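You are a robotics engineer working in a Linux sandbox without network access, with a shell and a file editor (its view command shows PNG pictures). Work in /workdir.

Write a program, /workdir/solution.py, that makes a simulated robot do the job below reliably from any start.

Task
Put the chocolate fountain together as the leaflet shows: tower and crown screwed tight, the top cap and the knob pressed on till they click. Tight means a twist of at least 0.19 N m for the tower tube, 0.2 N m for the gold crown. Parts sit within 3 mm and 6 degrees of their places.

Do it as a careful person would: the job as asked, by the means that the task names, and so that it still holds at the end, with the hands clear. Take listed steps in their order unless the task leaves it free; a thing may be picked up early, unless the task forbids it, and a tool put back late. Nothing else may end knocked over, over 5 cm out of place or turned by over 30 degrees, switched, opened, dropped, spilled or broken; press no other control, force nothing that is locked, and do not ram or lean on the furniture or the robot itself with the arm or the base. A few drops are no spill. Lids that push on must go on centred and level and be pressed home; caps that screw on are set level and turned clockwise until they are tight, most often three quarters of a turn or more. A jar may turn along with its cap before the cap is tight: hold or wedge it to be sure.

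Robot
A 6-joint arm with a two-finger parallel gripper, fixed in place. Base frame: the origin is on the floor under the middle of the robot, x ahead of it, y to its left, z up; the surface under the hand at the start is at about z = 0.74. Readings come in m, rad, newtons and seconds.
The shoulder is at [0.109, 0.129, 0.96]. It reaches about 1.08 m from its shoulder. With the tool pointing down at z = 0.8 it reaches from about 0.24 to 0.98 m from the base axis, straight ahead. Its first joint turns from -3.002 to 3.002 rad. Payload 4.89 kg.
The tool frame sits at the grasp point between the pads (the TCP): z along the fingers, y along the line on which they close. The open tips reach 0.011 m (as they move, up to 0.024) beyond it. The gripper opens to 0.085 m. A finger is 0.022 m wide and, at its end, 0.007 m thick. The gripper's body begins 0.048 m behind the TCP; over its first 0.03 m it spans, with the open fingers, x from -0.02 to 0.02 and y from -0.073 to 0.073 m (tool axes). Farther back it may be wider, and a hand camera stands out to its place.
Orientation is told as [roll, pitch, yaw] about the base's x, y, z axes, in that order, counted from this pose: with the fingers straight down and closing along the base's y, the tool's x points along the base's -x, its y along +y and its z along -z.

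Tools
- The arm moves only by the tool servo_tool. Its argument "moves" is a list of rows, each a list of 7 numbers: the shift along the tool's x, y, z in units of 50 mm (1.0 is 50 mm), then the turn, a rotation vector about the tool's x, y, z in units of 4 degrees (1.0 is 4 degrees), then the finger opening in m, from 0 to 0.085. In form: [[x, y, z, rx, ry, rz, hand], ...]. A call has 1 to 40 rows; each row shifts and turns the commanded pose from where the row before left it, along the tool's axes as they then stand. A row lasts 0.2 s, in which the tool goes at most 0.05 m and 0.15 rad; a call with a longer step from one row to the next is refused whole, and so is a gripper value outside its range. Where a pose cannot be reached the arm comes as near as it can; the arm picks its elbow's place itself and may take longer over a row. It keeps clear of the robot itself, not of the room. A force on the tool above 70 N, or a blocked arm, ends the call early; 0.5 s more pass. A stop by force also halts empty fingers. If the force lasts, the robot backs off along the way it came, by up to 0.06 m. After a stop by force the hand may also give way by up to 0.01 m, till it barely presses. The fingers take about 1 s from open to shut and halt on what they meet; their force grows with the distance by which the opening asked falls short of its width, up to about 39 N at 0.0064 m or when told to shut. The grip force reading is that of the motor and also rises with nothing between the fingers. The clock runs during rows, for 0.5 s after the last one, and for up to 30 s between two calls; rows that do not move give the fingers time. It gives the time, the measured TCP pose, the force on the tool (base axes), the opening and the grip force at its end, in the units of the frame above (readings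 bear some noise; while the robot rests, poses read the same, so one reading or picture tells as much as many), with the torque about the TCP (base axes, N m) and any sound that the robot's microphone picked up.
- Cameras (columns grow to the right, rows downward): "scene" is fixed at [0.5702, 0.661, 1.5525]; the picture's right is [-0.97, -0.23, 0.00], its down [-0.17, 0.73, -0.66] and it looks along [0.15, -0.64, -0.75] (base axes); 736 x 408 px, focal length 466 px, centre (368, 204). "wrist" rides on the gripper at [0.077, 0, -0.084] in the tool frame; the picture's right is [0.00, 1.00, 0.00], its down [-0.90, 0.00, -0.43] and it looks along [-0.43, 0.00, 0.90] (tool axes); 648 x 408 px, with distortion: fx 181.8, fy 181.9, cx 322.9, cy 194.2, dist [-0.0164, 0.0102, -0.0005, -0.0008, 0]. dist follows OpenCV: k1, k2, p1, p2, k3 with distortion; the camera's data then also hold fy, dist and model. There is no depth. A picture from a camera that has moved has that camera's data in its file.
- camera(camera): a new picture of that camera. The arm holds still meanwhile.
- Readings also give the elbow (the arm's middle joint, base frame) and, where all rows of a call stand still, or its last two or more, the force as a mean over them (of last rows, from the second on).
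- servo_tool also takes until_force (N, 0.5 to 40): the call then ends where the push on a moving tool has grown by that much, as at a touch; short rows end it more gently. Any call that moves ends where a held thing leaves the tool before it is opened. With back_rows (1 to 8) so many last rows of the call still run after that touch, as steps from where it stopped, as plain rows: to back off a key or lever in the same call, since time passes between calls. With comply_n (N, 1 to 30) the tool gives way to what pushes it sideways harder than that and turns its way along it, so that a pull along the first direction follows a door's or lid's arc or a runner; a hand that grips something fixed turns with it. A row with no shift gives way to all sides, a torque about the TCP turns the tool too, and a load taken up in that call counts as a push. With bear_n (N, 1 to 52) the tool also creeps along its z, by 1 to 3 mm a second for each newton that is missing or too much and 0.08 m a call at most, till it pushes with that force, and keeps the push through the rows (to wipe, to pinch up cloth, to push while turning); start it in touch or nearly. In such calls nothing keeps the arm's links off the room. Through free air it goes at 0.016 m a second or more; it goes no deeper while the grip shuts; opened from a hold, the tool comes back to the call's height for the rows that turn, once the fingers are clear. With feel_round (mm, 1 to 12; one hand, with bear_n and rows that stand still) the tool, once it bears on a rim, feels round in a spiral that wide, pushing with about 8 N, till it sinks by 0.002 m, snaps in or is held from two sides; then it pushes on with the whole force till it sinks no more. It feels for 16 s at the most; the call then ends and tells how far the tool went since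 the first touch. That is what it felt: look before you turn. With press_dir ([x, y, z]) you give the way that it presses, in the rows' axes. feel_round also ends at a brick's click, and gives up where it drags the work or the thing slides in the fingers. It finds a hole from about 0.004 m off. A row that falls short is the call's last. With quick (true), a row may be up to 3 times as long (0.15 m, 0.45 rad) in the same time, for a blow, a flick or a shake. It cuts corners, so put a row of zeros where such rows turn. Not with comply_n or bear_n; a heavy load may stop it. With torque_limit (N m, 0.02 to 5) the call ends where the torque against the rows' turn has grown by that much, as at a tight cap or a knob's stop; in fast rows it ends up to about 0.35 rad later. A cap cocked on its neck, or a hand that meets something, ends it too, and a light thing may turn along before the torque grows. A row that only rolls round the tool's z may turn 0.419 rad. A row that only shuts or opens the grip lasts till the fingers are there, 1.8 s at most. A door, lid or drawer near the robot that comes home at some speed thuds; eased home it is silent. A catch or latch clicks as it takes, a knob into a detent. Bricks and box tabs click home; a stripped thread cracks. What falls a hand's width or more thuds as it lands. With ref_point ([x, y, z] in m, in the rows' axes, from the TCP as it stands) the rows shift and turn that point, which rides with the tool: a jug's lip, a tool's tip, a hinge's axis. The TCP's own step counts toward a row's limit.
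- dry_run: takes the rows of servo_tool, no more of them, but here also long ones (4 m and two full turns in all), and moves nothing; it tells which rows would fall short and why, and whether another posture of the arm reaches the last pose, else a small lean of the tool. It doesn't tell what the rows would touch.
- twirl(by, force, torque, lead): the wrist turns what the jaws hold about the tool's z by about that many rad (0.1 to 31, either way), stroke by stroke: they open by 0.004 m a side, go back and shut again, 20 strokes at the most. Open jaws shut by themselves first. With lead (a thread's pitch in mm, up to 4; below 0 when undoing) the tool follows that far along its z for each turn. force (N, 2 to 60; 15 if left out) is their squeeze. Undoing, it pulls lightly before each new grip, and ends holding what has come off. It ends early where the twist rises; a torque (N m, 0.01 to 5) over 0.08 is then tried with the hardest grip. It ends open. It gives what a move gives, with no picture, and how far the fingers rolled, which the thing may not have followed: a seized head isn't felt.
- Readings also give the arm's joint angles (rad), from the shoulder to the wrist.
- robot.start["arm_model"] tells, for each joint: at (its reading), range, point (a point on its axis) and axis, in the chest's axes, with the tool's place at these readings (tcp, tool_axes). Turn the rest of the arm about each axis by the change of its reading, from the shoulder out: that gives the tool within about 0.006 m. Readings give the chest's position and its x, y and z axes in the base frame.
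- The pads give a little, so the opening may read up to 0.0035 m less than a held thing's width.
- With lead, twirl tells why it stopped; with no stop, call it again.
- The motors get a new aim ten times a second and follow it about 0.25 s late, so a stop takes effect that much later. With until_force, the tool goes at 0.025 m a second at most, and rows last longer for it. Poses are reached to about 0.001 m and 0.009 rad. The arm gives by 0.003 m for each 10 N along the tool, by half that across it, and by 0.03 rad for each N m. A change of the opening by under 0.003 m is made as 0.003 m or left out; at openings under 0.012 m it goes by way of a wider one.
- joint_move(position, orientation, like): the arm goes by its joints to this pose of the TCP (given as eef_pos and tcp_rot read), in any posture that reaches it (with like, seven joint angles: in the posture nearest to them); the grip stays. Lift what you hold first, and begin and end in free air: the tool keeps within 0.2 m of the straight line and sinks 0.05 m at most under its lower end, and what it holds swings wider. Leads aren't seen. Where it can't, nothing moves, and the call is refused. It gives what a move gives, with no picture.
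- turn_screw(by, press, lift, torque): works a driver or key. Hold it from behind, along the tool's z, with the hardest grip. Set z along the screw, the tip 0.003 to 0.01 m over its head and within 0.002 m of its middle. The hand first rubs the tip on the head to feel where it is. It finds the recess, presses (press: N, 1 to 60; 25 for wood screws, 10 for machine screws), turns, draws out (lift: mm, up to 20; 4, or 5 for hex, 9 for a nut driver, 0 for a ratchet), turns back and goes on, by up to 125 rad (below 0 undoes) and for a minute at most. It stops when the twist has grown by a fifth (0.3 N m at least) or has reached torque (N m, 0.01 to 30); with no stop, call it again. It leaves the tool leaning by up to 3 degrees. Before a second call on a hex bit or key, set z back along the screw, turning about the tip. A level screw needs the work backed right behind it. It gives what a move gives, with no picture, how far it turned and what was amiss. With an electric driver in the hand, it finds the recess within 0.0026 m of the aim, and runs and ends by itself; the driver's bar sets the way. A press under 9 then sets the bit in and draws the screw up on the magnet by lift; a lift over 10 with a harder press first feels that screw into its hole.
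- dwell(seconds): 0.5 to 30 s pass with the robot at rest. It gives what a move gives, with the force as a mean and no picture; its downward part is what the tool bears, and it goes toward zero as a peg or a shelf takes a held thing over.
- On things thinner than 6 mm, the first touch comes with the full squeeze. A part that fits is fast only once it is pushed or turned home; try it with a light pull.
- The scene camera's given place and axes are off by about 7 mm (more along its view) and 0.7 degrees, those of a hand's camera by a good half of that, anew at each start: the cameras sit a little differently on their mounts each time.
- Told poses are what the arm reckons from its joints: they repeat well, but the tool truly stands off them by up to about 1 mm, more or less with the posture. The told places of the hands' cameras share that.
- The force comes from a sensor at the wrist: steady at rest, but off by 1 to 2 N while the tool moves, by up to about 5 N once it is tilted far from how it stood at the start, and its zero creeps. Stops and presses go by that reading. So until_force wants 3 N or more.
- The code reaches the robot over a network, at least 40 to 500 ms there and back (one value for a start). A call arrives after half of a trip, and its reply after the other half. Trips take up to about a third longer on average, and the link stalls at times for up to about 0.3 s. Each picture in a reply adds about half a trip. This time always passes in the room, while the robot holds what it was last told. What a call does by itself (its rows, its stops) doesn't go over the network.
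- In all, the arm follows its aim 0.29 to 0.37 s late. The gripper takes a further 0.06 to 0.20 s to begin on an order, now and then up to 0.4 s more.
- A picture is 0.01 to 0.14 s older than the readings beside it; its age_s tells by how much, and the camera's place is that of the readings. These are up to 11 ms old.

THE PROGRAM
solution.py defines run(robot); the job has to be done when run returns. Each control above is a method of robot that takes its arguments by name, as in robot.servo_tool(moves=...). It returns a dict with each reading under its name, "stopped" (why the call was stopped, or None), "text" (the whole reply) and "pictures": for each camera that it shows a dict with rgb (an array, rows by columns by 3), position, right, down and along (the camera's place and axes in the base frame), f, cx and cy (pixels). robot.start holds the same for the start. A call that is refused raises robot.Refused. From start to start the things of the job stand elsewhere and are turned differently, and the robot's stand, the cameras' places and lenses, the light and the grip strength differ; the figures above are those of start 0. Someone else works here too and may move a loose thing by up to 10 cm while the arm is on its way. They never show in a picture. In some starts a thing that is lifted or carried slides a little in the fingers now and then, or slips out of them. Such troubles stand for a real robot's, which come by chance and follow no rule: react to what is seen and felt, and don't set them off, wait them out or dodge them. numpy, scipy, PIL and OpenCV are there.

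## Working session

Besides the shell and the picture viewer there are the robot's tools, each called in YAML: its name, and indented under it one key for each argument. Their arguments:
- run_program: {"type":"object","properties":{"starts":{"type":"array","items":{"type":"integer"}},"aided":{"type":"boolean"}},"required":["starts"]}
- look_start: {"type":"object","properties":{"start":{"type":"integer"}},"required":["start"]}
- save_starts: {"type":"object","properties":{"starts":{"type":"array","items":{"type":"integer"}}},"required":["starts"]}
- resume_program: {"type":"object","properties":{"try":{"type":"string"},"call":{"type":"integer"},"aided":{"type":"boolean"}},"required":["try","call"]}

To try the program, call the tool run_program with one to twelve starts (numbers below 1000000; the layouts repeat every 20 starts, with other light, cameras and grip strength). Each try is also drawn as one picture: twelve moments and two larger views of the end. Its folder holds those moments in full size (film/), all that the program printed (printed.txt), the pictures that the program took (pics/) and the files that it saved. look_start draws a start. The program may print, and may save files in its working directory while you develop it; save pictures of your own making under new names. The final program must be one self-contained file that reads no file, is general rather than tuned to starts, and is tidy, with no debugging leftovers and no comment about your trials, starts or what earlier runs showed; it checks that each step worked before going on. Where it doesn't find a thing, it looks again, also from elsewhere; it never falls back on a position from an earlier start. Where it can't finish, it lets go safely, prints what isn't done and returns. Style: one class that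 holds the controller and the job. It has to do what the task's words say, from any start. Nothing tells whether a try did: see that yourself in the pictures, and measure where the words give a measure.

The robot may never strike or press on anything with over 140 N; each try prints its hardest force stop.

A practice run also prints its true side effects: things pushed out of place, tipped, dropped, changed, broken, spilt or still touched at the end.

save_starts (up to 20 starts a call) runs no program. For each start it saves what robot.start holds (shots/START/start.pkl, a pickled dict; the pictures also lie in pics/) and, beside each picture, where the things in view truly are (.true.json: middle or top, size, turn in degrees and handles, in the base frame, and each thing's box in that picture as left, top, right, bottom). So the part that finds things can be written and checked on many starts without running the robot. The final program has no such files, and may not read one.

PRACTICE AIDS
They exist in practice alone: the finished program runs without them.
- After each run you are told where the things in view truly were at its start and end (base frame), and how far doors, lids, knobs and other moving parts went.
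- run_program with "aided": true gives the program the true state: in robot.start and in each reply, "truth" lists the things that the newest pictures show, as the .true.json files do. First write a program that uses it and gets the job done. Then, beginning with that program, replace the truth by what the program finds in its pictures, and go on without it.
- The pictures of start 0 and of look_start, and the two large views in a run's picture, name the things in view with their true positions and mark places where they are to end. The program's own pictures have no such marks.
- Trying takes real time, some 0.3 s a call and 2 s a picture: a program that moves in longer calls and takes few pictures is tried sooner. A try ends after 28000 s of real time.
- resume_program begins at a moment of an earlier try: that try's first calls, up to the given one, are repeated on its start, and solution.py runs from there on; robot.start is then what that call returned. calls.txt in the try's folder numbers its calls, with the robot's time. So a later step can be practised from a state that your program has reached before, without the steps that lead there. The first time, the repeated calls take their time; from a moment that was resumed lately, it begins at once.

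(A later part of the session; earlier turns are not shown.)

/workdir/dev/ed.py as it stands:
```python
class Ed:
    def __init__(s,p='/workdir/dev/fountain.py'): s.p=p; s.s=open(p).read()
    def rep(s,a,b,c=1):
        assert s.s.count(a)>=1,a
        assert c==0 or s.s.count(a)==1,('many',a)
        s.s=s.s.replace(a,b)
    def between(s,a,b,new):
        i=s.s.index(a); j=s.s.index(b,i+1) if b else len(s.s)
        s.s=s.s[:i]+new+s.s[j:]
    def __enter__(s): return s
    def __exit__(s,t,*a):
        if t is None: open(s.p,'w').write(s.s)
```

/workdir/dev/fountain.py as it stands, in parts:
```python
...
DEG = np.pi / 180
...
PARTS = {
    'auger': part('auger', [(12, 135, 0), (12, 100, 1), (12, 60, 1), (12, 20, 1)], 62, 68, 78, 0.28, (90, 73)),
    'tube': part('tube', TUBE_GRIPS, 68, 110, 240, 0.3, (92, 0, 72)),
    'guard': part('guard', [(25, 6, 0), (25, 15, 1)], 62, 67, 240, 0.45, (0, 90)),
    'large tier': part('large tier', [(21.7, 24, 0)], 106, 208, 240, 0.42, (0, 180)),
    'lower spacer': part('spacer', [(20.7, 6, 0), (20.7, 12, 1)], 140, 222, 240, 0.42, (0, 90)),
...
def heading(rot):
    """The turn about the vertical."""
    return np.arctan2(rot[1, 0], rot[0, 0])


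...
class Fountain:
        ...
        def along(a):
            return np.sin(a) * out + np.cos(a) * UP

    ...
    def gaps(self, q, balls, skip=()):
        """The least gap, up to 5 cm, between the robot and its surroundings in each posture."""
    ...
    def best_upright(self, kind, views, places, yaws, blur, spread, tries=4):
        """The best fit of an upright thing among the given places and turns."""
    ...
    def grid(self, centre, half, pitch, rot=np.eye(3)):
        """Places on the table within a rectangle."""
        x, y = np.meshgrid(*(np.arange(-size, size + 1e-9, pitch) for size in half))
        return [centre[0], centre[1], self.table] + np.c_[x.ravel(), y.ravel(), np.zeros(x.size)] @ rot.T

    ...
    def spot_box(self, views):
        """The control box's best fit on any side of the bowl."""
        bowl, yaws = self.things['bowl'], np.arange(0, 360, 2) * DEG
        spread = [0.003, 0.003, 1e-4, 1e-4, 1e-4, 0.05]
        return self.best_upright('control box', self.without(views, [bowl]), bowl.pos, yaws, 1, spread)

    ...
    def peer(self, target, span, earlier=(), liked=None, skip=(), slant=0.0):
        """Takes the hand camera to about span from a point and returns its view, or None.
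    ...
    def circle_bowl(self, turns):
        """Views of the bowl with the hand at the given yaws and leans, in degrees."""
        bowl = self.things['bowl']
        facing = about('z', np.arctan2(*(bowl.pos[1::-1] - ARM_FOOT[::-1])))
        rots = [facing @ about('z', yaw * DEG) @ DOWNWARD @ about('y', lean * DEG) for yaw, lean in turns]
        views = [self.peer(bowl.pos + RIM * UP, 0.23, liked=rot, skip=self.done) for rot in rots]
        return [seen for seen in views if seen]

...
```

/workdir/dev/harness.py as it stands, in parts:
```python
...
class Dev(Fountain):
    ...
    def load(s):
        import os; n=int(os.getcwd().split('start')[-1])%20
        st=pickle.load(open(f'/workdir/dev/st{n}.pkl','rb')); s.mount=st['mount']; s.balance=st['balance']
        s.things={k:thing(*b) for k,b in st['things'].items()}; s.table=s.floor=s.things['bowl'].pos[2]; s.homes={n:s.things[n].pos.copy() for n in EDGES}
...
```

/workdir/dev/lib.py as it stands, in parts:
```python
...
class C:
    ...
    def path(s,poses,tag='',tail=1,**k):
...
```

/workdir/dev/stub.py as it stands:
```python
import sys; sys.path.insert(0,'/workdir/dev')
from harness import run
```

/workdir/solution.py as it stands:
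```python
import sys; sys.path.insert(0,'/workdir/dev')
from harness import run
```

run_program:
  starts: [331,231,291]
  aided: true

```text
start 331: the program ran to its end; ended at 1053 s after 545 calls; force stops 0; side effects: none; picture: runs/066_start331/film.png
truly, at the start (base frame, m): fountain base middle [0.875, -0.253, 0.789], turned 92.0 degrees; auger middle [0.75, -0.427, 0.837], turned 89.0 degrees; pierced guard ring middle [0.873, -0.428, 0.761], turned 71.0 degrees; large fountain tier middle [0.698, -0.606, 0.762], turned -123.0 degrees; black spacer middle [0.692, -0.399, 0.756], turned 172.0 degrees; middle fountain tier middle [0.74, 0.005, 0.765], turned 91.0 degrees; black spacer middle [0.919, 0.049, 0.759], turned 78.0 degrees; small fountain tier middle [0.938, -0.533, 0.764], turned 3.0 degrees; tower tube middle [0.639, -0.113, 0.76], turned 2.0 degrees; gold crown middle [0.806, -0.095, 0.761], turned 84.0 degrees; white top cap middle [0.831, -0.014, 0.761], turned 62.0 degrees; red knob middle [0.83, 0.103, 0.749], turned -35.0 degrees; fountain leaflet middle [0.531, -0.253, 0.873], turned 94.0 degrees; blue peg board middle [0.81, -0.024, 0.752], turned 90.0 degrees
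truly, at the end (base frame, m): fountain base middle [0.875, -0.259, 0.789], turned 82.0 degrees; large fountain tier middle [0.845, -0.255, 0.863], turned -110.0 degrees; middle fountain tier middle [0.846, -0.255, 0.905], turned -1.0 degrees; small fountain tier middle [0.846, -0.254, 0.947], turned -7.0 degrees; gold crown middle [0.845, -0.255, 0.977], turned -117.0 degrees; white top cap middle [0.845, -0.255, 0.997], turned 38.0 degrees; red knob middle [0.972, -0.272, 0.78], turned -155.0 degrees; fountain leaflet middle [0.536, -0.245, 0.873], turned 94.0 degrees; blue peg board middle [0.81, -0.024, 0.752], turned 90.0 degrees; blue tier board middle [0.809, -0.504, 0.751], turned 89.0 degrees
done 11 t 1053.0

start 231: the program ran to its end; ended at 977 s after 511 calls; force stops 0; side effects: none; picture: runs/066_start231/film.png
truly, at the start (base frame, m): fountain base middle [0.876, -0.253, 0.789], turned 92.0 degrees; auger middle [0.751, -0.427, 0.837], turned 89.0 degrees; pierced guard ring middle [0.874, -0.428, 0.761], turned 71.0 degrees; large fountain tier middle [0.698, -0.605, 0.762], turned -123.0 degrees; black spacer middle [0.692, -0.399, 0.756], turned 172.0 degrees; middle fountain tier middle [0.74, 0.005, 0.765], turned 91.0 degrees; black spacer middle [0.919, 0.049, 0.759], turned 78.0 degrees; small fountain tier middle [0.938, -0.532, 0.764], turned 3.0 degrees; tower tube middle [0.639, -0.113, 0.76], turned 2.0 degrees; gold crown middle [0.806, -0.095, 0.761], turned 84.0 degrees; white top cap middle [0.831, -0.014, 0.761], turned 62.0 degrees; red knob middle [0.83, 0.103, 0.749], turned -35.0 degrees; fountain leaflet middle [0.531, -0.253, 0.873], turned 94.0 degrees
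truly, at the end (base frame, m): fountain base middle [0.876, -0.249, 0.789], turned 93.0 degrees; large fountain tier middle [0.847, -0.251, 0.863], turned -97.0 degrees; middle fountain tier middle [0.847, -0.251, 0.905], turned 19.0 degrees; small fountain tier middle [0.847, -0.251, 0.947], turned 15.0 degrees; gold crown middle [0.846, -0.251, 0.977], turned -61.0 degrees; white top cap middle [0.846, -0.251, 0.997], turned 51.0 degrees; red knob middle [0.974, -0.245, 0.78], turned -144.0 degrees; fountain leaflet middle [0.535, -0.261, 0.873], turned 96.0 degrees; blue peg board middle [0.81, -0.024, 0.752], turned 90.0 degrees; blue tier board middle [0.809, -0.503, 0.751], turned 89.0 degrees
done 11 t 977.1

start 291: the program ran to its end; ended at 1061 s after 598 calls; force stops 0; side effects: none; picture: runs/066_start291/film.png
truly, at the start (base frame, m): fountain base middle [0.875, -0.253, 0.789], turned 92.0 degrees; auger middle [0.75, -0.427, 0.837], turned 89.0 degrees; pierced guard ring middle [0.873, -0.428, 0.761], turned 71.0 degrees; large fountain tier middle [0.698, -0.606, 0.762], turned -123.0 degrees; black spacer middle [0.692, -0.399, 0.756], turned 172.0 degrees; middle fountain tier middle [0.74, 0.005, 0.765], turned 91.0 degrees; black spacer middle [0.919, 0.049, 0.759], turned 78.0 degrees; small fountain tier middle [0.938, -0.533, 0.764], turned 3.0 degrees; tower tube middle [0.639, -0.113, 0.76], turned 2.0 degrees; gold crown middle [0.806, -0.095, 0.761], turned 84.0 degrees; white top cap middle [0.831, -0.014, 0.761], turned 62.0 degrees; red knob middle [0.83, 0.103, 0.749], turned -35.0 degrees; fountain leaflet middle [0.531, -0.253, 0.873], turned 94.0 degrees
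truly, at the end (base frame, m): fountain base middle [0.865, -0.251, 0.789], turned 88.0 degrees; large fountain tier middle [0.836, -0.249, 0.863], turned -104.0 degrees; middle fountain tier middle [0.836, -0.249, 0.905], turned 13.0 degrees; small fountain tier middle [0.836, -0.249, 0.947], turned 12.0 degrees; gold crown middle [0.836, -0.249, 0.977], turned -73.0 degrees; white top cap middle [0.836, -0.249, 0.998], turned 109.0 degrees; red knob middle [0.964, -0.255, 0.78], turned -157.0 degrees; fountain leaflet middle [0.532, -0.259, 0.873], turned 94.0 degrees; blue peg board middle [0.81, -0.024, 0.752], turned 90.0 degrees; blue tier board middle [0.809, -0.504, 0.751], turned 89.0 degrees
The guard slipped out of the fingers.
done 11 t 1061.3
```

```bash
cd /workdir && for d in runs/066_*; do echo $d; grep -E "leg |TOW bowl|limit" $d/log.txt | awk '{if($2=="leg") printf "%s ",$3; else print "\n" substr($0,1,120)}'; done
```

```text
runs/066_start231
1 9 13 13 14 15 17 15 15 14 14 15 17 13 15 14 14 14 16 16 16 15 13 15 16 17 15 
 802 TOW bowl by [-0.076  0.025 -0.   ] of [-0.076  0.025  0.   ] w 0.0065 F [14.2 -5.3 -3.4]
2 13 19 17 16 16 17 19 19 20 20 20 20 19 20 19 19 19 19 18 18 19 18 18 19 18 18 
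 915 TOW bowl by [ 0.075 -0.024 -0.   ] of [ 0.075 -0.024  0.   ] w 0.0065 F [ -7.2   1.6 -15.9]
runs/066_start291
2 14 15 14 17 16 16 15 16 14 15 14 13 16 16 15 16 17 16 16 17 18 20 15 17 19 15 
 844 TOW bowl by [-0.075  0.024  0.001] of [-0.076  0.025  0.   ] w 0.0053 F [16.4 -9.   2. ]
3 3 16 17 16 15 
 879 TOW bowl by [-0.016 -0.006 -0.001] of [-0.016 -0.006  0.   ] w 0.0043 F [12.2  5.8 -6.9]
2 10 12 17 13 15 14 15 14 13 14 14 16 17 15 13 15 16 16 15 14 15 16 15 15 15 14 
 985 TOW bowl by [ 0.075 -0.027  0.   ] of [ 0.076 -0.027  0.   ] w 0.0059 F [-12.4   9.6  -5.9]
2 8 13 16 16 15 15 
1018 TOW bowl by [ 0.021  0.003 -0.   ] of [0.02  0.003 0.   ] w 0.0053 F [ -9.1 -11.2  -1.8]
runs/066_start331
5 10 15 13 14 16 14 14 13 14 14 13 15 15 13 14 14 14 14 13 15 14 14 13 14 13 12 
 841 TOW bowl by [-0.076  0.025 -0.   ] of [-0.076  0.025  0.   ] w 0.0065 F [12.5 -3.5 -3.9]
3 7 14 13 14 12 13 13 14 13 14 13 14 12 14 15 14 13 15 14 15 14 15 14 15 14 
 961 TOW bowl by [ 0.073 -0.027  0.   ] of [ 0.073 -0.027  0.   ] w 0.0043 F [ -8.2   3.5 -10.7]
4 5 14 21 20 
 994 TOW bowl by [ 0.011  0.01  -0.001] of [0.01  0.009 0.   ] w 0.0040 F [-12.3 -15.2   0. ]
```

```bash
cd /workdir && grep -n -i -A9 "CAP v" runs/066_start291/log.txt | cut -c1-170 | tail -14; python3 - <<'E'
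import pickle,glob
for d in ('066_start291','066_start231','066_start331'):
    out=[]
    for f in sorted(glob.glob(f'/workdir/runs/{d}/v*.pkl'))[-45:]:
        D=pickle.load(open(f,'rb'))
        T={t['name']:t for t in D['truth'] or []}
        if 'white top cap' in T and 'gold crown' in T and T['white top cap']['centre'][2]>0.9 and 'cap' in D['done']:
            out.append((round(T['white top cap']['centre'][2],4),round(T['gold crown']['centre'][2],4),T['white top cap']['tilt']))
    print(d,sorted(set(out)))
E
```

```text
78: 674 CAP v75 inspect S0.69 trust 1.81 err [-0.2  0.2 -0.3] tilt 0.6/0
79- 677 standoff 0.60 of 0.69
80- 686 picked lean -7 w 0.0161 fall 0 c0.3 slack 0
81- 690 kept 0.60 err [ 0.2 -0.4 -0.9] tilt 0.5/1 slid 0.60 x0.00 err [ 0.2 -0.4 -0.9] tilt 0.5/1
82- 690 bowl 0.60 n 194 moved [-0.4 -0.6 -0. ]
83- 696 > carry cap p[0.8436, -0.2526, 1.0217] F[0.5, -0.1, 1.7] w0.0161 ['heard: snap', 'stopped in row 8: the force on the tool changed by as much as was asked; the com
84- 700 confirm 0.68 at -1, high 0.48 at 4
85- 708 pin 0.55 [ 0.1 -0.3 -1.7]
86- 715 KNOB v82 inspect S0.74 trust 1.94 err [-0.3 -0.3 -0.2] tilt 1.0/0
87- 750 FOLLOW LEAFLET 0.45 [ 2.5 -6.6 -4.3]
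066_start291 [(0.997, 0.977, 0), (0.998, 0.977, 0)]
066_start231 [(0.997, 0.977, 0)]
066_start331 [(0.997, 0.977, 0)]
```

```bash
cd /workdir && grep -c "pop" runs/066_start291/log.txt; grep "heard" runs/066_start291/log.txt | cut -c1-110; python3 - <<'E'
import pickle,glob
for d in ('066_start291',):
    last=None
    for f in sorted(glob.glob(f'/workdir/runs/{d}/v*.pkl'))[76:]:
        D=pickle.load(open(f,'rb'))
        T={t['name']:t for t in D['truth'] or []}
        if 'white top cap' in T and 'gold crown' in T:
            c,g=T['white top cap'],T['gold crown']
            k=[k for k in c if 'turn' in k or 'yaw' in k][0]
            row=(c['centre'][2],g['centre'][2],c[k],g[k],c[k]-g[k])
            if row!=last: print(f[-8:],D['tag'],D['time'],row)
            last=row
E
```

```text
0
 696 > carry cap p[0.8436, -0.2526, 1.0217] F[0.5, -0.1, 1.7] w0.0161 ['heard: snap', 'stopped in row 8: the f
 932 > carry knob p[0.8987, -0.2221, 0.8005] F[-1.6, -1.9, 1.5] w0.0267 ['heard: snap', 'stopped in row 6: the
v076.pkl pick cap 677.1 (0.761, 0.977, 62.0, -110.0, 172.0)
v077.pkl carry cap 690.4 (1.017, 0.977, 73.0, -110.0, 183.0)
v078.pkl confirm cap 700.1 (0.997, 0.977, 73.0, -110.0, 183.0)
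v092.pkl box 851.7 (0.997, 0.977, 75.0, -107.0, 182.0)
v094.pkl box 859.9 (0.998, 0.977, 116.0, -66.0, 182.0)
v097.pkl box 885.1 (0.998, 0.977, 114.0, -68.0, 182.0)
v104.pkl confirm knob 937.0 (0.998, 0.977, 115.0, -68.0, 183.0)
v108.pkl confirm knob 992.6 (0.998, 0.977, 101.0, -81.0, 182.0)
v111.pkl confirm knob 1024.9 (0.998, 0.977, 109.0, -73.0, 182.0)
```

```bash
cd /workdir && sed -n '87,400p' runs/066_start291/log.txt | grep -v " leg " | cut -c1-140 | head -24; python3 - <<'E'
import pickle,glob,numpy as np
for f in sorted(glob.glob(f'/workdir/runs/066_start291/v*.pkl'))[84:100]:
    D=pickle.load(open(f,'rb'))
    T={t['name']:t for t in D['truth'] or []}
    def a(n):
        t=T.get(n)
        return t and [v for k,v in t.items() if 'turn' in k or 'yaw' in k][0]
    print(f[-8:],D['time'],'base',T.get('fountain base',{}).get('centre'),a('fountain base'),'crown',a('gold crown'),'small',a('small fountain tier'),'large',a('large fountain tier'),'belief',D['things']['bowl'][1].round(3)[:2],'tcp',D['pos'].round(3),D['joints'].round(2))
E
sed -n '/def viewpoints/,/def find_base/p' dev/fountain.py
```

```text
 750 FOLLOW LEAFLET 0.45 [ 2.5 -6.6 -4.3]
 785 TOW leaflet by [-0.022 -0.465  0.   ] of [-0.022 -0.466 -0.   ] w 0.0028 F [-0.4 -0.2  0.7]
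 791 FOLLOW LEAFLET 0.31 [-9.9  3.6 -3.4]
 803 FOLLOW BASE 0.57 [ 0.1 -0.   0. ]
 810 pin 0.42 [-0.4 -1.5 -1.5]
 844 TOW bowl by [-0.075  0.024  0.001] of [-0.076  0.025  0.   ] w 0.0053 F [16.4 -9.   2. ]
 860 FOLLOW BASE 0.60 [15.1  6.8  0. ]
 865 pin 0.09 [ 3.9  1.9 -0.9]
 879 TOW bowl by [-0.016 -0.006 -0.001] of [-0.016 -0.006  0.   ] w 0.0043 F [12.2  5.8 -6.9]
 893 FOLLOW BASE 0.60 [0.3 1.7 0.1]
 899 pin 0.02 [ 4.2  2.7 -0.9]
 912 standoff 0.75 of 0.74
 920 picked lean 7 w 0.0267 fall 0 c3.1 slack 0
 920 knobway top 156
 925 kept 0.48 err [-0.2  0.2 -0.4] tilt 1.1/0 slid 0.48 x0.00 err [-0.2  0.2 -0.4] tilt 1.1/0
 925 bowl 0.63 n 80 moved [0.8 0.  0.3]
 929 knob short 5.5 poke [0. 0.]
 932 > carry knob p[0.8987, -0.2221, 0.8005] F[-1.6, -1.9, 1.5] w0.0267 ['heard: snap', 'stopped in row 6: the force on the tool changed by 
 937 confirm 0.58 at -2, high 0.33 at 4
 949 FOLLOW BASE 0.59 [0.  0.1 0. ]
 985 TOW bowl by [ 0.075 -0.027  0.   ] of [ 0.076 -0.027  0.   ] w 0.0059 F [-12.4   9.6  -5.9]
1001 FOLLOW BASE 0.56 [-19.3  -3.4  -0. ]
1018 TOW bowl by [ 0.021  0.003 -0.   ] of [0.02  0.003 0.   ] w 0.0053 F [ -9.1 -11.2  -1.8]
1033 FOLLOW BASE 0.58 [-10.9   5.1  -0. ]
v084.pkl 750.3 base [0.875, -0.253, 0.789] 92.0 crown -110.0 small 15.0 large -101.0 belief [ 0.845 -0.254] tcp [ 0.578 -0.021  1.122] [-0.3   0.02  1.6   1.62  1.56  1.  ]
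v085.pkl 789.5 base [0.875, -0.253, 0.789] 92.0 crown -110.0 small 15.0 large -101.0 belief [ 0.845 -0.254] tcp [ 0.543 -0.292  1.132] [-0.97 -0.06  1.8   2.    1.14  0.58]
v086.pkl 791.3 base [0.875, -0.253, 0.789] 92.0 crown -110.0 small 15.0 large -101.0 belief [ 0.845 -0.254] tcp [ 0.556 -0.435  1.114] [-1.09  0.21  1.54  1.95  1.11  0.44]
v087.pkl 795.0 base [0.875, -0.253, 0.789] 92.0 crown -110.0 small 15.0 large -101.0 belief [ 0.845 -0.254] tcp [ 0.873 -0.264  0.979] [-0.47  0.98  0.54  1.52  1.57 -0.16]
v088.pkl 798.0 base [0.875, -0.253, 0.789] 92.0 crown -110.0 small 15.0 large -101.0 belief [ 0.845 -0.254] tcp [ 0.846 -0.283  0.979] [-0.51  0.9   0.68  1.58  1.57  1.03]
v089.pkl 803.0 base [0.875, -0.253, 0.789] 92.0 crown -110.0 small 15.0 large -101.0 belief [ 0.845 -0.254] tcp [ 0.863 -0.231  0.978] [-0.44  0.9   0.68  1.58  1.57 -1.35]
v090.pkl 806.8 base [0.875, -0.253, 0.789] 92.0 crown -110.0 small 15.0 large -101.0 belief [ 0.845 -0.254] tcp [ 0.972 -0.15   0.819] [-0.12  1.38  0.36  1.86  2.35 -1.74]
v091.pkl 809.7 base [0.875, -0.253, 0.789] 92.0 crown -110.0 small 15.0 large -101.0 belief [ 0.845 -0.254] tcp [ 0.957 -0.188  0.912] [-0.3   1.16  0.41  1.71  1.79 -2.14]
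v092.pkl 851.7 base [0.815, -0.221, 0.789] 94.0 crown -107.0 small 17.0 large -98.0 belief [ 0.77 -0.23] tcp [ 0.798 -0.239  0.978] [-0.49  0.71  1.02  1.72  1.57 -0.17]
v093.pkl 854.9 base [0.815, -0.221, 0.789] 94.0 crown -107.0 small 17.0 large -98.0 belief [ 0.77 -0.23] tcp [ 0.771 -0.258  0.978] [-0.53  0.66  1.1   1.76  1.57  1.01]
v094.pkl 859.9 base [0.816, -0.221, 0.789] 94.0 crown -66.0 small 19.0 large -96.0 belief [ 0.77 -0.23] tcp [ 0.788 -0.208  0.98 ] [-0.46  0.66  1.11  1.77  1.57 -1.37]
v095.pkl 862.8 base [0.816, -0.221, 0.789] 94.0 crown -66.0 small 19.0 large -96.0 belief [ 0.785 -0.223] tcp [ 0.934 -0.133  0.845] [-0.17  1.26  0.39  1.59  2.09 -1.46]
v096.pkl 865.3 base [0.816, -0.221, 0.789] 94.0 crown -66.0 small 19.0 large -96.0 belief [ 0.785 -0.223] tcp [ 0.899 -0.23   0.908] [-0.42  1.05  0.58  1.63  1.57 -1.21]
v097.pkl 885.1 base [0.799, -0.226, 0.789] 93.0 crown -68.0 small 20.0 large -96.0 belief [ 0.769 -0.229] tcp [ 0.796 -0.238  0.978] [-0.49  0.71  1.02  1.72  1.57 -0.18]
v098.pkl 888.3 base [0.799, -0.226, 0.789] 93.0 crown -68.0 small 20.0 large -96.0 belief [ 0.769 -0.229] tcp [ 0.771 -0.258  0.978] [-0.53  0.66  1.11  1.77  1.57  1.01]
v099.pkl 893.3 base [0.799, -0.226, 0.789] 93.0 crown -68.0 small 20.0 large -96.0 belief [ 0.769 -0.229] tcp [ 0.786 -0.205  0.978] [-0.46  0.65  1.12  1.78  1.57 -1.37]
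    def viewpoints(self, target, span, earlier, liked, slant):
        """Postures in which the hand camera sees a point, the best first, and the lines from the point to it."""
        leans = about('y', np.array([0, 15, 30, 45, 60, -20]) * DEG)
        rot = about('z', np.arange(0, 360, 15) * DEG)[:, None] @ DOWNWARD @ leans
        rot = np.vstack([rot.reshape(-1, 3, 3), self.rot[None]] + ([] if liked is None else [liked[None]]))
        rays = np.array([(-np.tan(e * DEG), np.tan(s * DEG), 1) for e in (12, 24) for s in (0, -22, 22)])
        rays = np.vstack([unit(rays) * size for size in (1, 1.2, 1.5)])
        rot, rays = np.repeat(rot, len(rays), 0), np.tile(rays, (len(rot), 1))
        back = -np.einsum('nij,nj->ni', rot, rays) * span
        q = self.inverse(target + back - rot @ LENS, rot)
        cost = np.square(np.maximum(np.abs(angle_between(back, UP) - slant) - (0.1 if slant else 0.3), 0) / 0.35)
        cost += 4 * (np.linalg.norm(rays, axis=1) - 1) + 0.5 * np.abs(rays[:, 1])
        cost += np.abs(q - self.joints) @ [0.5, 0.5, 0.5, 0.5, 0.5, 0.4]
        if liked is not None:
            cost += 6 * Rotation.from_matrix(liked.T @ rot).magnitude()
        for seen in earlier:
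            cost += np.square(np.maximum(0.7 - angle_between(back, self.eye(seen)[0] - target), 0) / 0.25)
        order = np.flatnonzero(self.allowed(q))
        order = order[np.argsort(cost[order])]
        return q[order], back[order]

    def peer(self, target, span, earlier=(), liked=None, skip=(), slant=0.0):
        """Takes the hand camera to about span from a point and returns its view, or None.

        It looks at about that slant from the vertical if it can, and from another side than the
        earlier views did. liked is the tool's preferred turn. The things in skip may be in the line of sight.
        """
        q, back = self.viewpoints(target, span, earlier, liked, slant)
        balls, failures = self.moving_balls() if self.held else hand_balls(OPEN), 0
        for some in batches(len(q), 60):
            sight = target + back[some, None] * np.linspace(0.15, 1, 30)[:, None]
            clear = self.gaps(q[some], balls) > 0.015
            for name, body in self.things.items():
                if name not in skip:
                    clear &= distance(body, sight).min(1) > 0.006
            for posture in q[some][clear][:3]:
                if self.travel(posture, None if self.held else OPEN):
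                    return self.look()
                failures += 1
            if failures > 8:
                break
        return None

    def circle_bowl(self, turns):
        """Views of the bowl with the hand at the given yaws and leans, in degrees."""
        bowl = self.things['bowl']
        facing = about('z', np.arctan2(*(bowl.pos[1::-1] - ARM_FOOT[::-1])))
        rots = [facing @ about('z', yaw * DEG) @ DOWNWARD @ about('y', lean * DEG) for yaw, lean in turns]
        views = [self.peer(bowl.pos + RIM * UP, 0.23, liked=rot, skip=self.done) for rot in rots]
        return [seen for seen in views if seen]

    def find_base(self):
```

```bash
cd /workdir && cat > dev/audit.py <<'E'
import pickle,glob,sys
def yaw(t): return [v for k,v in t.items() if 'turn' in k or 'yaw' in k][0]
n=0
for d in sorted(sum((glob.glob('/workdir/runs/'+p+'*') for p in sys.argv[1:]),[])):
    seq={'tube':[],'crown':[]}
    for f in sorted(glob.glob(d+'/v*.pkl')):
        D=pickle.load(open(f,'rb')); T={t['name']:t for t in D['truth'] or []}
        if 'fountain base' not in T: continue
        for name,label in (('tube','tower tube'),('crown','gold crown')):
            if (name in D['done'] or D['tag']=='confirm '+name) and label in T: seq[name].append((yaw(T[label])-yaw(T['fountain base']),f[-8:-4],D['tag']))
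    n+=bool(seq['crown'])
    for name,s in seq.items():
        for a,b in zip(s,s[1:]):
            step=(b[0]-a[0]+180)%360-180
            if step>2: print(d[-12:],name,'turned ccw by',step,a[1:],b[1:])
print(n,'runs audited')
E
python3 dev/audit.py 040 045 046 047 050 051 053 066
python3 - <<'E'
import cv2,numpy as np
ims=[cv2.imread(f'/workdir/runs/066_start291/v{i:03d}.png') for i in (93,94,100,101)]
cv2.imwrite('/tmp/m.png',np.vstack([np.hstack(ims[:2]),np.hstack(ims[2:])]))
E
```

```text
046_start157 tube turned ccw by 23.0 ('v049', 'locate guard') ('v050', 'locate guard')
046_start157 tube turned ccw by 4.0 ('v101', 'locate guard') ('v102', 'locate guard')
046_start157 tube turned ccw by 11.0 ('v124', 'locate guard') ('v125', 'locate guard')
046_start157 tube turned ccw by 36.0 ('v127', 'locate guard') ('v128', 'locate guard')
046_start157 tube turned ccw by 30.0 ('v129', 'locate guard') ('v130', 'locate guard')
053_start251 crown turned ccw by 8.0 ('v091', 'pick knob') ('v092', 'pick knob')
066_start291 crown turned ccw by 41.0 ('v093', 'box') ('v094', 'box')
83 runs audited
```

View /tmp/m.png

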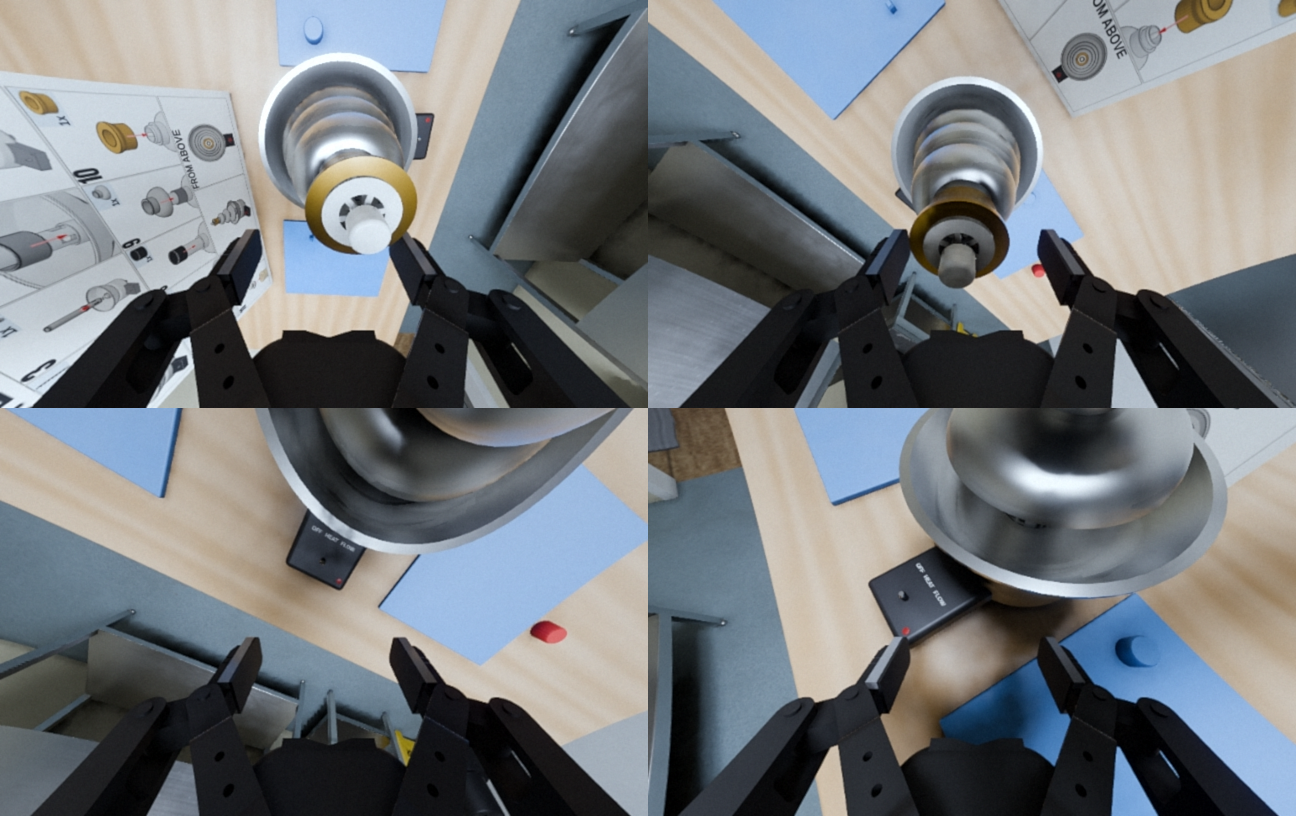

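```bash
cd /workdir && sed -n '/def spot_box/,/def viewpoints/p;/def best_upright/,/def grid/p' dev/fountain.py; python3 - <<'E'
import pickle,glob,numpy as np,sys
sys.path.insert(0,'dev')
from fountain import *
for k in (80,90,95,100,103,104):
    D=pickle.load(open(f'/workdir/runs/066_start291/v{k:03d}.pkl','rb')); T={t['name']:t for t in D['truth'] or []}
    b=T['fountain base']; y=[v for kk,v in b.items() if 'turn' in kk or 'yaw' in kk][0]
    _,p,r=D['things']['control box']
    print(k,D['tag'],'box',p.round(4),'%.1f'%(heading(r)/DEG),'bowl',D['things']['bowl'][1].round(4),'true yaw',y+90-360*(y>90),'crown',T.get('gold crown',{}).get('centre'))
E
```

```text
    def best_upright(self, kind, views, places, yaws, blur, spread, tries=4):
        """The best fit of an upright thing among the given places and turns."""
        pos, yaw = np.broadcast_arrays(places, np.asarray(yaws, float)[..., None])
        pos, yaw = pos.reshape(-1, 3), yaw.reshape(-1, 3)[:, 0]
        scores = self.sweep(kind, views, pos, about('z', yaw), blur)
        fits, reaches = [], (2 * blur + 2, 2 * blur + 2, blur + 2, 3, 2, 1.5)
        for _ in range(tries):
            best = scores.argmax()
            fits.append(self.fit(thing(kind, pos[best], about('z', yaw[best])), views, spread, reaches))
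            scores[(np.linalg.norm(pos - pos[best], axis=1) < 0.025) & (np.abs(yaw - yaw[best]) < 0.2)] = -1
        return max(fits, key=lambda body: self.likeness(body, views))

    def grid(self, centre, half, pitch, rot=np.eye(3)):
    def spot_box(self, views):
        """The control box's best fit on any side of the bowl."""
        bowl, yaws = self.things['bowl'], np.arange(0, 360, 2) * DEG
        spread = [0.003, 0.003, 1e-4, 1e-4, 1e-4, 0.05]
        return self.best_upright('control box', self.without(views, [bowl]), bowl.pos, yaws, 1, spread)

    def viewpoints(self, target, span, earlier, liked, slant):
80 box box [ 0.845  -0.2539  0.7398] -178.7 bowl [ 0.845  -0.2539  0.7398] true yaw -178.0 crown [0.846, -0.254, 0.977]
90 box box [ 0.8451 -0.2539  0.7398] -178.6 bowl [ 0.8451 -0.2539  0.7398] true yaw -178.0 crown [0.846, -0.254, 0.977]
95 box box [ 0.7805 -0.2245  0.7398] -176.3 bowl [ 0.7849 -0.2231  0.7398] true yaw -176.0 crown [0.786, -0.223, 0.977]
100 box box [ 0.7646 -0.2288  0.7398] -176.3 bowl [ 0.769  -0.2274  0.7398] true yaw -177.0 crown [0.77, -0.228, 0.977]
103 carry knob box [ 0.7646 -0.2288  0.7398] -176.3 bowl [ 0.769  -0.2274  0.7398] true yaw -177.0 crown [0.77, -0.228, 0.977]
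104 confirm knob box [ 0.7646 -0.2288  0.7398] -176.3 bowl [ 0.769  -0.2274  0.7398] true yaw -177.0 crown [0.77, -0.228, 0.977]
```

```bash
cd /workdir && PYTHONPATH=dev python3 - <<'E'
from ed import Ed
with Ed() as e:
    e.rep("def peer(self, target, span, earlier=(), liked=None, skip=(), slant=0.0):","def peer(self, target, span, earlier=(), liked=None, skip=(), slant=0.0, gap=0.015):")
    e.rep('''"""Takes the hand camera to about span from a point and returns its view, or None.
''','''"""Takes the hand camera to about span from a point, a gap away from all things; returns its view, or None.
''')
    e.rep("clear = self.gaps(q[some], balls) > 0.015\n            for name, body in self.things.items():","clear = self.gaps(q[some], balls) > gap\n            for name, body in self.things.items():")
    e.rep("def circle_bowl(self, turns):","def circle_bowl(self, turns, gap=0.015):")
    e.rep("liked=rot, skip=self.done) for rot in rots]","liked=rot, skip=self.done, gap=gap) for rot in rots]")
    e.rep('''"""Measures the base again, from further sides if need be; what is on it goes along."""''','''"""Measures the base again, keeping well off it as its place is in doubt; what is on it goes along."""''')
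    e.rep('''            views = self.circle_bowl(turns)
            bowl = self.best_upright('bowl', views, self.grid(old''','''            views = self.circle_bowl(turns, gap=0.045)
            bowl = self.best_upright('bowl', views, self.grid(old''')
    e.rep("self.things['control box'] = self.spot_box(views)\n                if PARTS","self.things['control box'].rot = self.spot_box(views).rot\n                if PARTS")
E
cat dev/stub.py > solution.py
```

```text
(no output)
```

run_program:
  starts: [291,251,313]
  aided: true

```text
start 291: the program ran to its end; ended at 1067 s after 586 calls; force stops 0; side effects: none; picture: runs/067_start291/film.png
truly, at the start (base frame, m): fountain base middle [0.875, -0.253, 0.789], turned 92.0 degrees; auger middle [0.75, -0.427, 0.837], turned 89.0 degrees; pierced guard ring middle [0.873, -0.428, 0.761], turned 71.0 degrees; large fountain tier middle [0.698, -0.606, 0.762], turned -123.0 degrees; black spacer middle [0.692, -0.399, 0.756], turned 172.0 degrees; middle fountain tier middle [0.74, 0.005, 0.765], turned 91.0 degrees; black spacer middle [0.919, 0.049, 0.759], turned 78.0 degrees; small fountain tier middle [0.938, -0.533, 0.764], turned 3.0 degrees; tower tube middle [0.639, -0.113, 0.76], turned 2.0 degrees; gold crown middle [0.806, -0.095, 0.761], turned 84.0 degrees; white top cap middle [0.831, -0.014, 0.761], turned 62.0 degrees; red knob middle [0.83, 0.103, 0.749], turned -35.0 degrees; fountain leaflet middle [0.531, -0.253, 0.873], turned 94.0 degrees
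truly, at the end (base frame, m): fountain base middle [0.866, -0.264, 0.789], turned 82.0 degrees; large fountain tier middle [0.837, -0.259, 0.863], turned -106.0 degrees; middle fountain tier middle [0.837, -0.261, 0.905], turned 67.0 degrees; small fountain tier middle [0.837, -0.26, 0.947], turned -10.0 degrees; gold crown middle [0.837, -0.26, 0.977], turned -106.0 degrees; white top cap middle [0.837, -0.26, 0.997], turned 40.0 degrees; red knob middle [0.963, -0.278, 0.78], turned -6.0 degrees; fountain leaflet middle [0.531, -0.252, 0.873], turned 94.0 degrees; blue tier board middle [0.809, -0.504, 0.751], turned 89.0 degrees; blue peg board middle [0.81, -0.024, 0.752], turned 90.0 degrees
The small tier slipped out of the fingers.
The crown slipped out of the fingers.
done 11 t 1066.5

start 251: the program ran to its end; ended at 1330 s after 640 calls; force stops 0; side effects: none; picture: runs/067_start251/film.png
truly, at the start (base frame, m): fountain base middle [0.875, -0.253, 0.789], turned 92.0 degrees; auger middle [0.75, -0.427, 0.837], turned 89.0 degrees; pierced guard ring middle [0.873, -0.428, 0.761], turned 71.0 degrees; large fountain tier middle [0.698, -0.606, 0.762], turned -123.0 degrees; black spacer middle [0.692, -0.399, 0.756], turned 172.0 degrees; middle fountain tier middle [0.74, 0.005, 0.765], turned 91.0 degrees; black spacer middle [0.919, 0.049, 0.759], turned 78.0 degrees; small fountain tier middle [0.938, -0.533, 0.764], turned 3.0 degrees; tower tube middle [0.639, -0.113, 0.76], turned 2.0 degrees; gold crown middle [0.806, -0.095, 0.761], turned 84.0 degrees; white top cap middle [0.831, -0.014, 0.761], turned 62.0 degrees; red knob middle [0.83, 0.103, 0.749], turned -35.0 degrees; fountain leaflet middle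 [0.531, -0.253, 0.873], turned 94.0 degrees
truly, at the end (base frame, m): fountain base middle [0.882, -0.243, 0.789], turned 99.0 degrees; large fountain tier middle [0.853, -0.248, 0.863], turned -90.0 degrees; middle fountain tier middle [0.852, -0.248, 0.905], turned 79.0 degrees; small fountain tier middle [0.853, -0.248, 0.947], turned 12.0 degrees; gold crown middle [0.853, -0.248, 0.977], turned -100.0 degrees; white top cap middle [0.853, -0.248, 0.997], turned 60.0 degrees; red knob middle [0.979, -0.228, 0.78], turned -121.0 degrees; fountain leaflet middle [0.528, -0.25, 0.873], turned 93.0 degrees; blue peg board middle [0.81, -0.024, 0.752], turned 90.0 degrees; blue tier board middle [0.809, -0.504, 0.751], turned 89.0 degrees
done 11 t 1329.5

start 313: the program ran to its end; ended at 597 s after 316 calls; force stops 0; side effects: none; picture: runs/067_start313/film.png
truly, at the start (base frame, m): fountain base middle [0.422, -0.693, 0.789], turned -137.0 degrees; auger middle [0.574, -0.629, 0.837], turned -135.0 degrees; pierced guard ring middle [0.539, -0.532, 0.761], turned 107.0 degrees; large fountain tier middle [0.716, -0.496, 0.763], turned -168.0 degrees; black spacer middle [0.451, -0.511, 0.759], turned 152.0 degrees; middle fountain tier middle [0.254, -0.968, 0.764], turned 172.0 degrees; black spacer middle [0.248, -0.722, 0.757], turned -111.0 degrees; small fountain tier middle [0.55, -0.375, 0.762], turned 135.0 degrees; tower tube middle [0.344, -0.858, 0.834], turned -135.0 degrees; gold crown middle [0.293, -0.807, 0.761], turned -135.0 degrees; white top cap middle [0.197, -0.826, 0.761], turned 48.0 degrees; red knob middle [0.125, -0.846, 0.757], turned 53.0 degrees; blue tier board middle [0.584, -0.533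, 0.751], turned -135.0 degrees
truly, at the end (base frame, m): fountain base middle [0.422, -0.693, 0.789], turned -137.0 degrees; auger middle [0.441, -0.715, 0.891], turned -138.0 degrees; pierced guard ring middle [0.442, -0.715, 0.815], turned 82.0 degrees; large fountain tier middle [0.442, -0.715, 0.863], turned 165.0 degrees; middle fountain tier middle [0.442, -0.716, 0.905], turned -177.0 degrees; small fountain tier middle [0.442, -0.715, 0.947], turned 107.0 degrees; gold crown middle [0.442, -0.715, 0.977], turned 47.0 degrees; white top cap middle [0.442, -0.715, 0.997], turned 68.0 degrees; red knob middle [0.355, -0.621, 0.78], turned 80.0 degrees; blue peg board middle [0.258, -0.86, 0.752], turned -135.0 degrees; fountain leaflet middle [0.6, -0.935, 0.873], turned -143.0 degrees; blue tier board middle [0.584, -0.533, 0.751], turned -135.0 degrees
done 11 t 596.9
```

```bash
cd /workdir && for d in runs/067_*; do echo $d; grep -E "FOLLOW BASE|TOW bowl|limit| pin |knob short|FAILED" $d/log.txt | cut -c1-70; done; python3 dev/audit.py 067
```

```text
runs/067_start251
 566 FOLLOW BASE 0.50 [-0.4  2.1  0. ]
 912 pin 0.46 [ 0.1  5.5 -1.7]
1059 FOLLOW BASE 0.67 [-0.1  0.1 -0. ]
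1068 pin 0.68 [ 0.2  0.  -1.6]
1116 TOW bowl by [-0.076  0.023  0.   ] of [-0.076  0.022  0.   ] w 0.
1134 FOLLOW BASE 0.79 [ 6.   2.9 -0. ]
1143 pin 0.51 [ 0.1  0.1 -1.2]
1213 FOLLOW BASE 0.86 [-0.1  0.1 -0. ]
1257 TOW bowl by [ 0.073 -0.029  0.001] of [ 0.071 -0.028  0.   ] w 0.
1275 FOLLOW BASE 0.66 [ 5.1  7.1 -0. ]
runs/067_start291
 778 pin 0.50 [ 1.1  1.5 -1.5]
 878 FOLLOW BASE 0.62 [-0.6 -0.6 -0. ]
 884 pin 0.63 [-0.3 -1.2 -2.4]
 921 TOW bowl by [-0.075  0.025  0.   ] of [-0.076  0.025  0.   ] w 0.
 936 FOLLOW BASE 0.77 [ 0.4  0.2 -0. ]
 943 pin 0.54 [-0.6  2.6 -1.4]
 983 FOLLOW BASE 0.83 [ 0. -0.  0.]
1016 TOW bowl by [ 0.075 -0.025  0.001] of [ 0.075 -0.025  0.   ] w 0.
1031 FOLLOW BASE 0.66 [-8.8 -6.3 -0. ]
runs/067_start313
 566 pin 0.61 [-0.2 -0.3 -2. ]
3 runs audited
```

```bash
cd /workdir && awk '$1>330 && $1<925' runs/067_start251/log.txt | grep -v "standoff\|bowl 0\." | cut -c1-135
```

```text
 335 picked lean -15 w 0.0508 fall 0 c0.9 PARKS slack 0
 335 PARK guard
 342 kept 0.61 err [-0.5  0.3  0.7] tilt 0.4/1 slid 0.61 x0.00 err [-0.5  0.3  0.7] tilt 0.4/1
 357 GUARD v31 inspect S0.70 trust 1.56 err [ 0.  -0.2  0.6] tilt 1.4/0
 376 picked lean -45 w 0.0496 fall 0 c1.6 slack 0
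 382 kept 0.57 err [ 0.4 -0.3  0.4] tilt 0.9/1 slid 0.57 x0.00 err [ 0.4 -0.3  0.4] tilt 0.9/1
 393 guard short 58.5 poke [0. 0.]
 397 guard short 58.3 poke [1.6 0. ]
 401 guard short 57.9 poke [0.8 1.4]
 407 guard short -0.1 poke [-0.8  1.4]
 412 confirm 0.37 at -2, high 0.12 at 4
 421 LARGE TIER v36 inspect S0.59 trust 1.40 err [ 0.8 -0.   1. ] tilt 3.8/4
 440 picked lean 30 w 0.0440 fall 0 c0.7 slack 0
 446 kept 0.68 err [ 0.5 -0.9  0.4] tilt 0.2/1 slid 0.68 x0.00 err [ 0.5 -0.9  0.4] tilt 0.2/1
 456 large tier short 9.9 poke [0. 0.]
 464 confirm 0.35 at 1, high 0.35 at 4
 472 LOWER SPACER v41 inspect S0.73 trust 1.73 err [ 0.6 -0.1  0.3] tilt 0.3/0
 489 picked lean -30 w 0.0415 fall 0 c0.8 slack 0
 495 kept 0.66 err [ 0.2 -0.7 -0.3] tilt 0.2/0 slid 0.66 x0.00 err [ 0.2 -0.7 -0.3] tilt 0.2/0
 502 lower spacer short 63.9 poke [0. 0.]
 512 confirm 0.37 at -2, high 0.29 at 100
 518 MIDDLE TIER v46 inspect S0.75 trust 1.80 err [ 0.9  0.3 -0.1] tilt 0.4/0
 533 picked lean -7 w 0.0437 fall 0 c0.6 slack 0
 537 kept 0.63 err [-0.3  0.3  1.3] tilt 1.2/1 slid 0.63 x0.00 err [-0.3  0.3  1.3] tilt 1.2/1
 544 middle tier short 71.6 poke [0. 0.]
 548 middle tier short 63.0 poke [1.6 0. ]
 554 kept 0.29 err [ 1.5 -1.7  0.4] tilt 0.8/10 slid 0.48 x0.99 err [ 1.8 -2.1 -2. ] tilt 7.4/10
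 566 FOLLOW BASE 0.50 [-0.4  2.1  0. ]
 583 confirm 0.31 at 0, high 0.26 at 6
 590 UPPER SPACER v55 inspect S0.83 trust 1.97 err [ 0.1 -0.1  0.9] tilt 15.8/17
 605 picked lean -22 w 0.0418 fall 0 c0.7 slack 0
 610 kept 0.67 err [-0.2 -0.4  0.9] tilt 0.9/1 slid 0.67 x0.00 err [-0.2 -0.4  0.9] tilt 0.9/1
 623 confirm 0.47 at 0, high 0.35 at 28
 632 SMALL TIER v60 inspect S0.62 trust 1.47 err [-0.2  0.2 -0.7] tilt 8.9/9
 641 FOLLOW LEAFLET 0.41 [-6.8 -5.  -0.2]
 676 TOW leaflet by [ 0.028  0.322 -0.   ] of [ 0.028  0.323 -0.   ] w 0.0028 F [ 0.3 -0.9  0. ]
 685 FOLLOW LEAFLET 0.43 [-8.3  9.7 -0.4]
 695 TOW leaflet by [ 0.008 -0.009  0.001] of [ 0.008 -0.009 -0.   ] w 0.0028 F [-2.3  1.8  4. ]
 705 FOLLOW LEAFLET 0.43 [-2.3 11.7 -3. ]
 724 picked lean 60 w 0.0431 fall 0 c2.8 slack 0
 728 kept 0.81 err [-0.3 -0.6  0.9] tilt 0.5/1 slid 0.81 x0.00 err [-0.3 -0.6  0.9] tilt 0.5/1
 739 confirm 0.37 at -2, high 0.29 at 4
 747 CROWN v71 inspect S0.85 trust 2.02 err [ 0.4 -0.   0. ] tilt 0.9/0
 762 picked lean -7 w 0.0512 fall 0 c0.3 slack 0
 767 kept 0.55 err [ 0.3 -0.5 -0.1] tilt 0.2/0 slid 0.55 x0.00 err [ 0.3 -0.5 -0.1] tilt 0.2/0
 858 twists [0.19 0.22 0.23 0.28]
 861 screwed True by 3.8
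 863 confirm 0.59 at -1, high 0.36 at 10
 869 CAP v76 inspect S0.68 trust 1.79 err [ 0.6 -0.1  0.4] tilt 0.4/0
 885 picked lean -7 w 0.0161 fall 0 c0.3 slack 0
 890 kept 0.54 err [0.5 0.3 0.6] tilt 0.4/0 slid 0.54 x0.00 err [0.5 0.3 0.6] tilt 0.4/0
 898 > carry cap p[0.8452, -0.2503, 1.0242] F[-3.1, 2.4, 0.8] w0.0161 ['heard: snap', 'stopped in row 8: the force on the tool changed 
 903 confirm 0.71 at 0, high 0.45 at 4
 912 pin 0.46 [ 0.1  5.5 -1.7]
 920 KNOB v83 inspect S0.74 trust 1.95 err [0.7 0.3 0.5] tilt 1.6/0
```

```bash
cd /workdir && grep -n "leg %" dev/fountain.py; cat dev/build.py; wc -l dev/fountain.py
```

```text
1538:                        if name == 'bowl': self.note('leg %.0f' % np.linalg.norm(self.force))
import re,sys
out=[]
for l in open('/workdir/dev/fountain.py'):
    t=l.strip()
    if t.startswith('self.note(') or re.match(r'if .*: self\.note\(',t) or t in('self.plan = plan',"self.tag = 'box'") or t.endswith('#dev'): continue
    out.append(l)
s=''.join(out); assert 'self.note' not in s and 'self.err' not in s
compile(s,'solution.py','exec'); open('/workdir/solution.py','w').write(s); print(len(out),'lines; longest',max(map(len,out)))
1891 dev/fountain.py
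```

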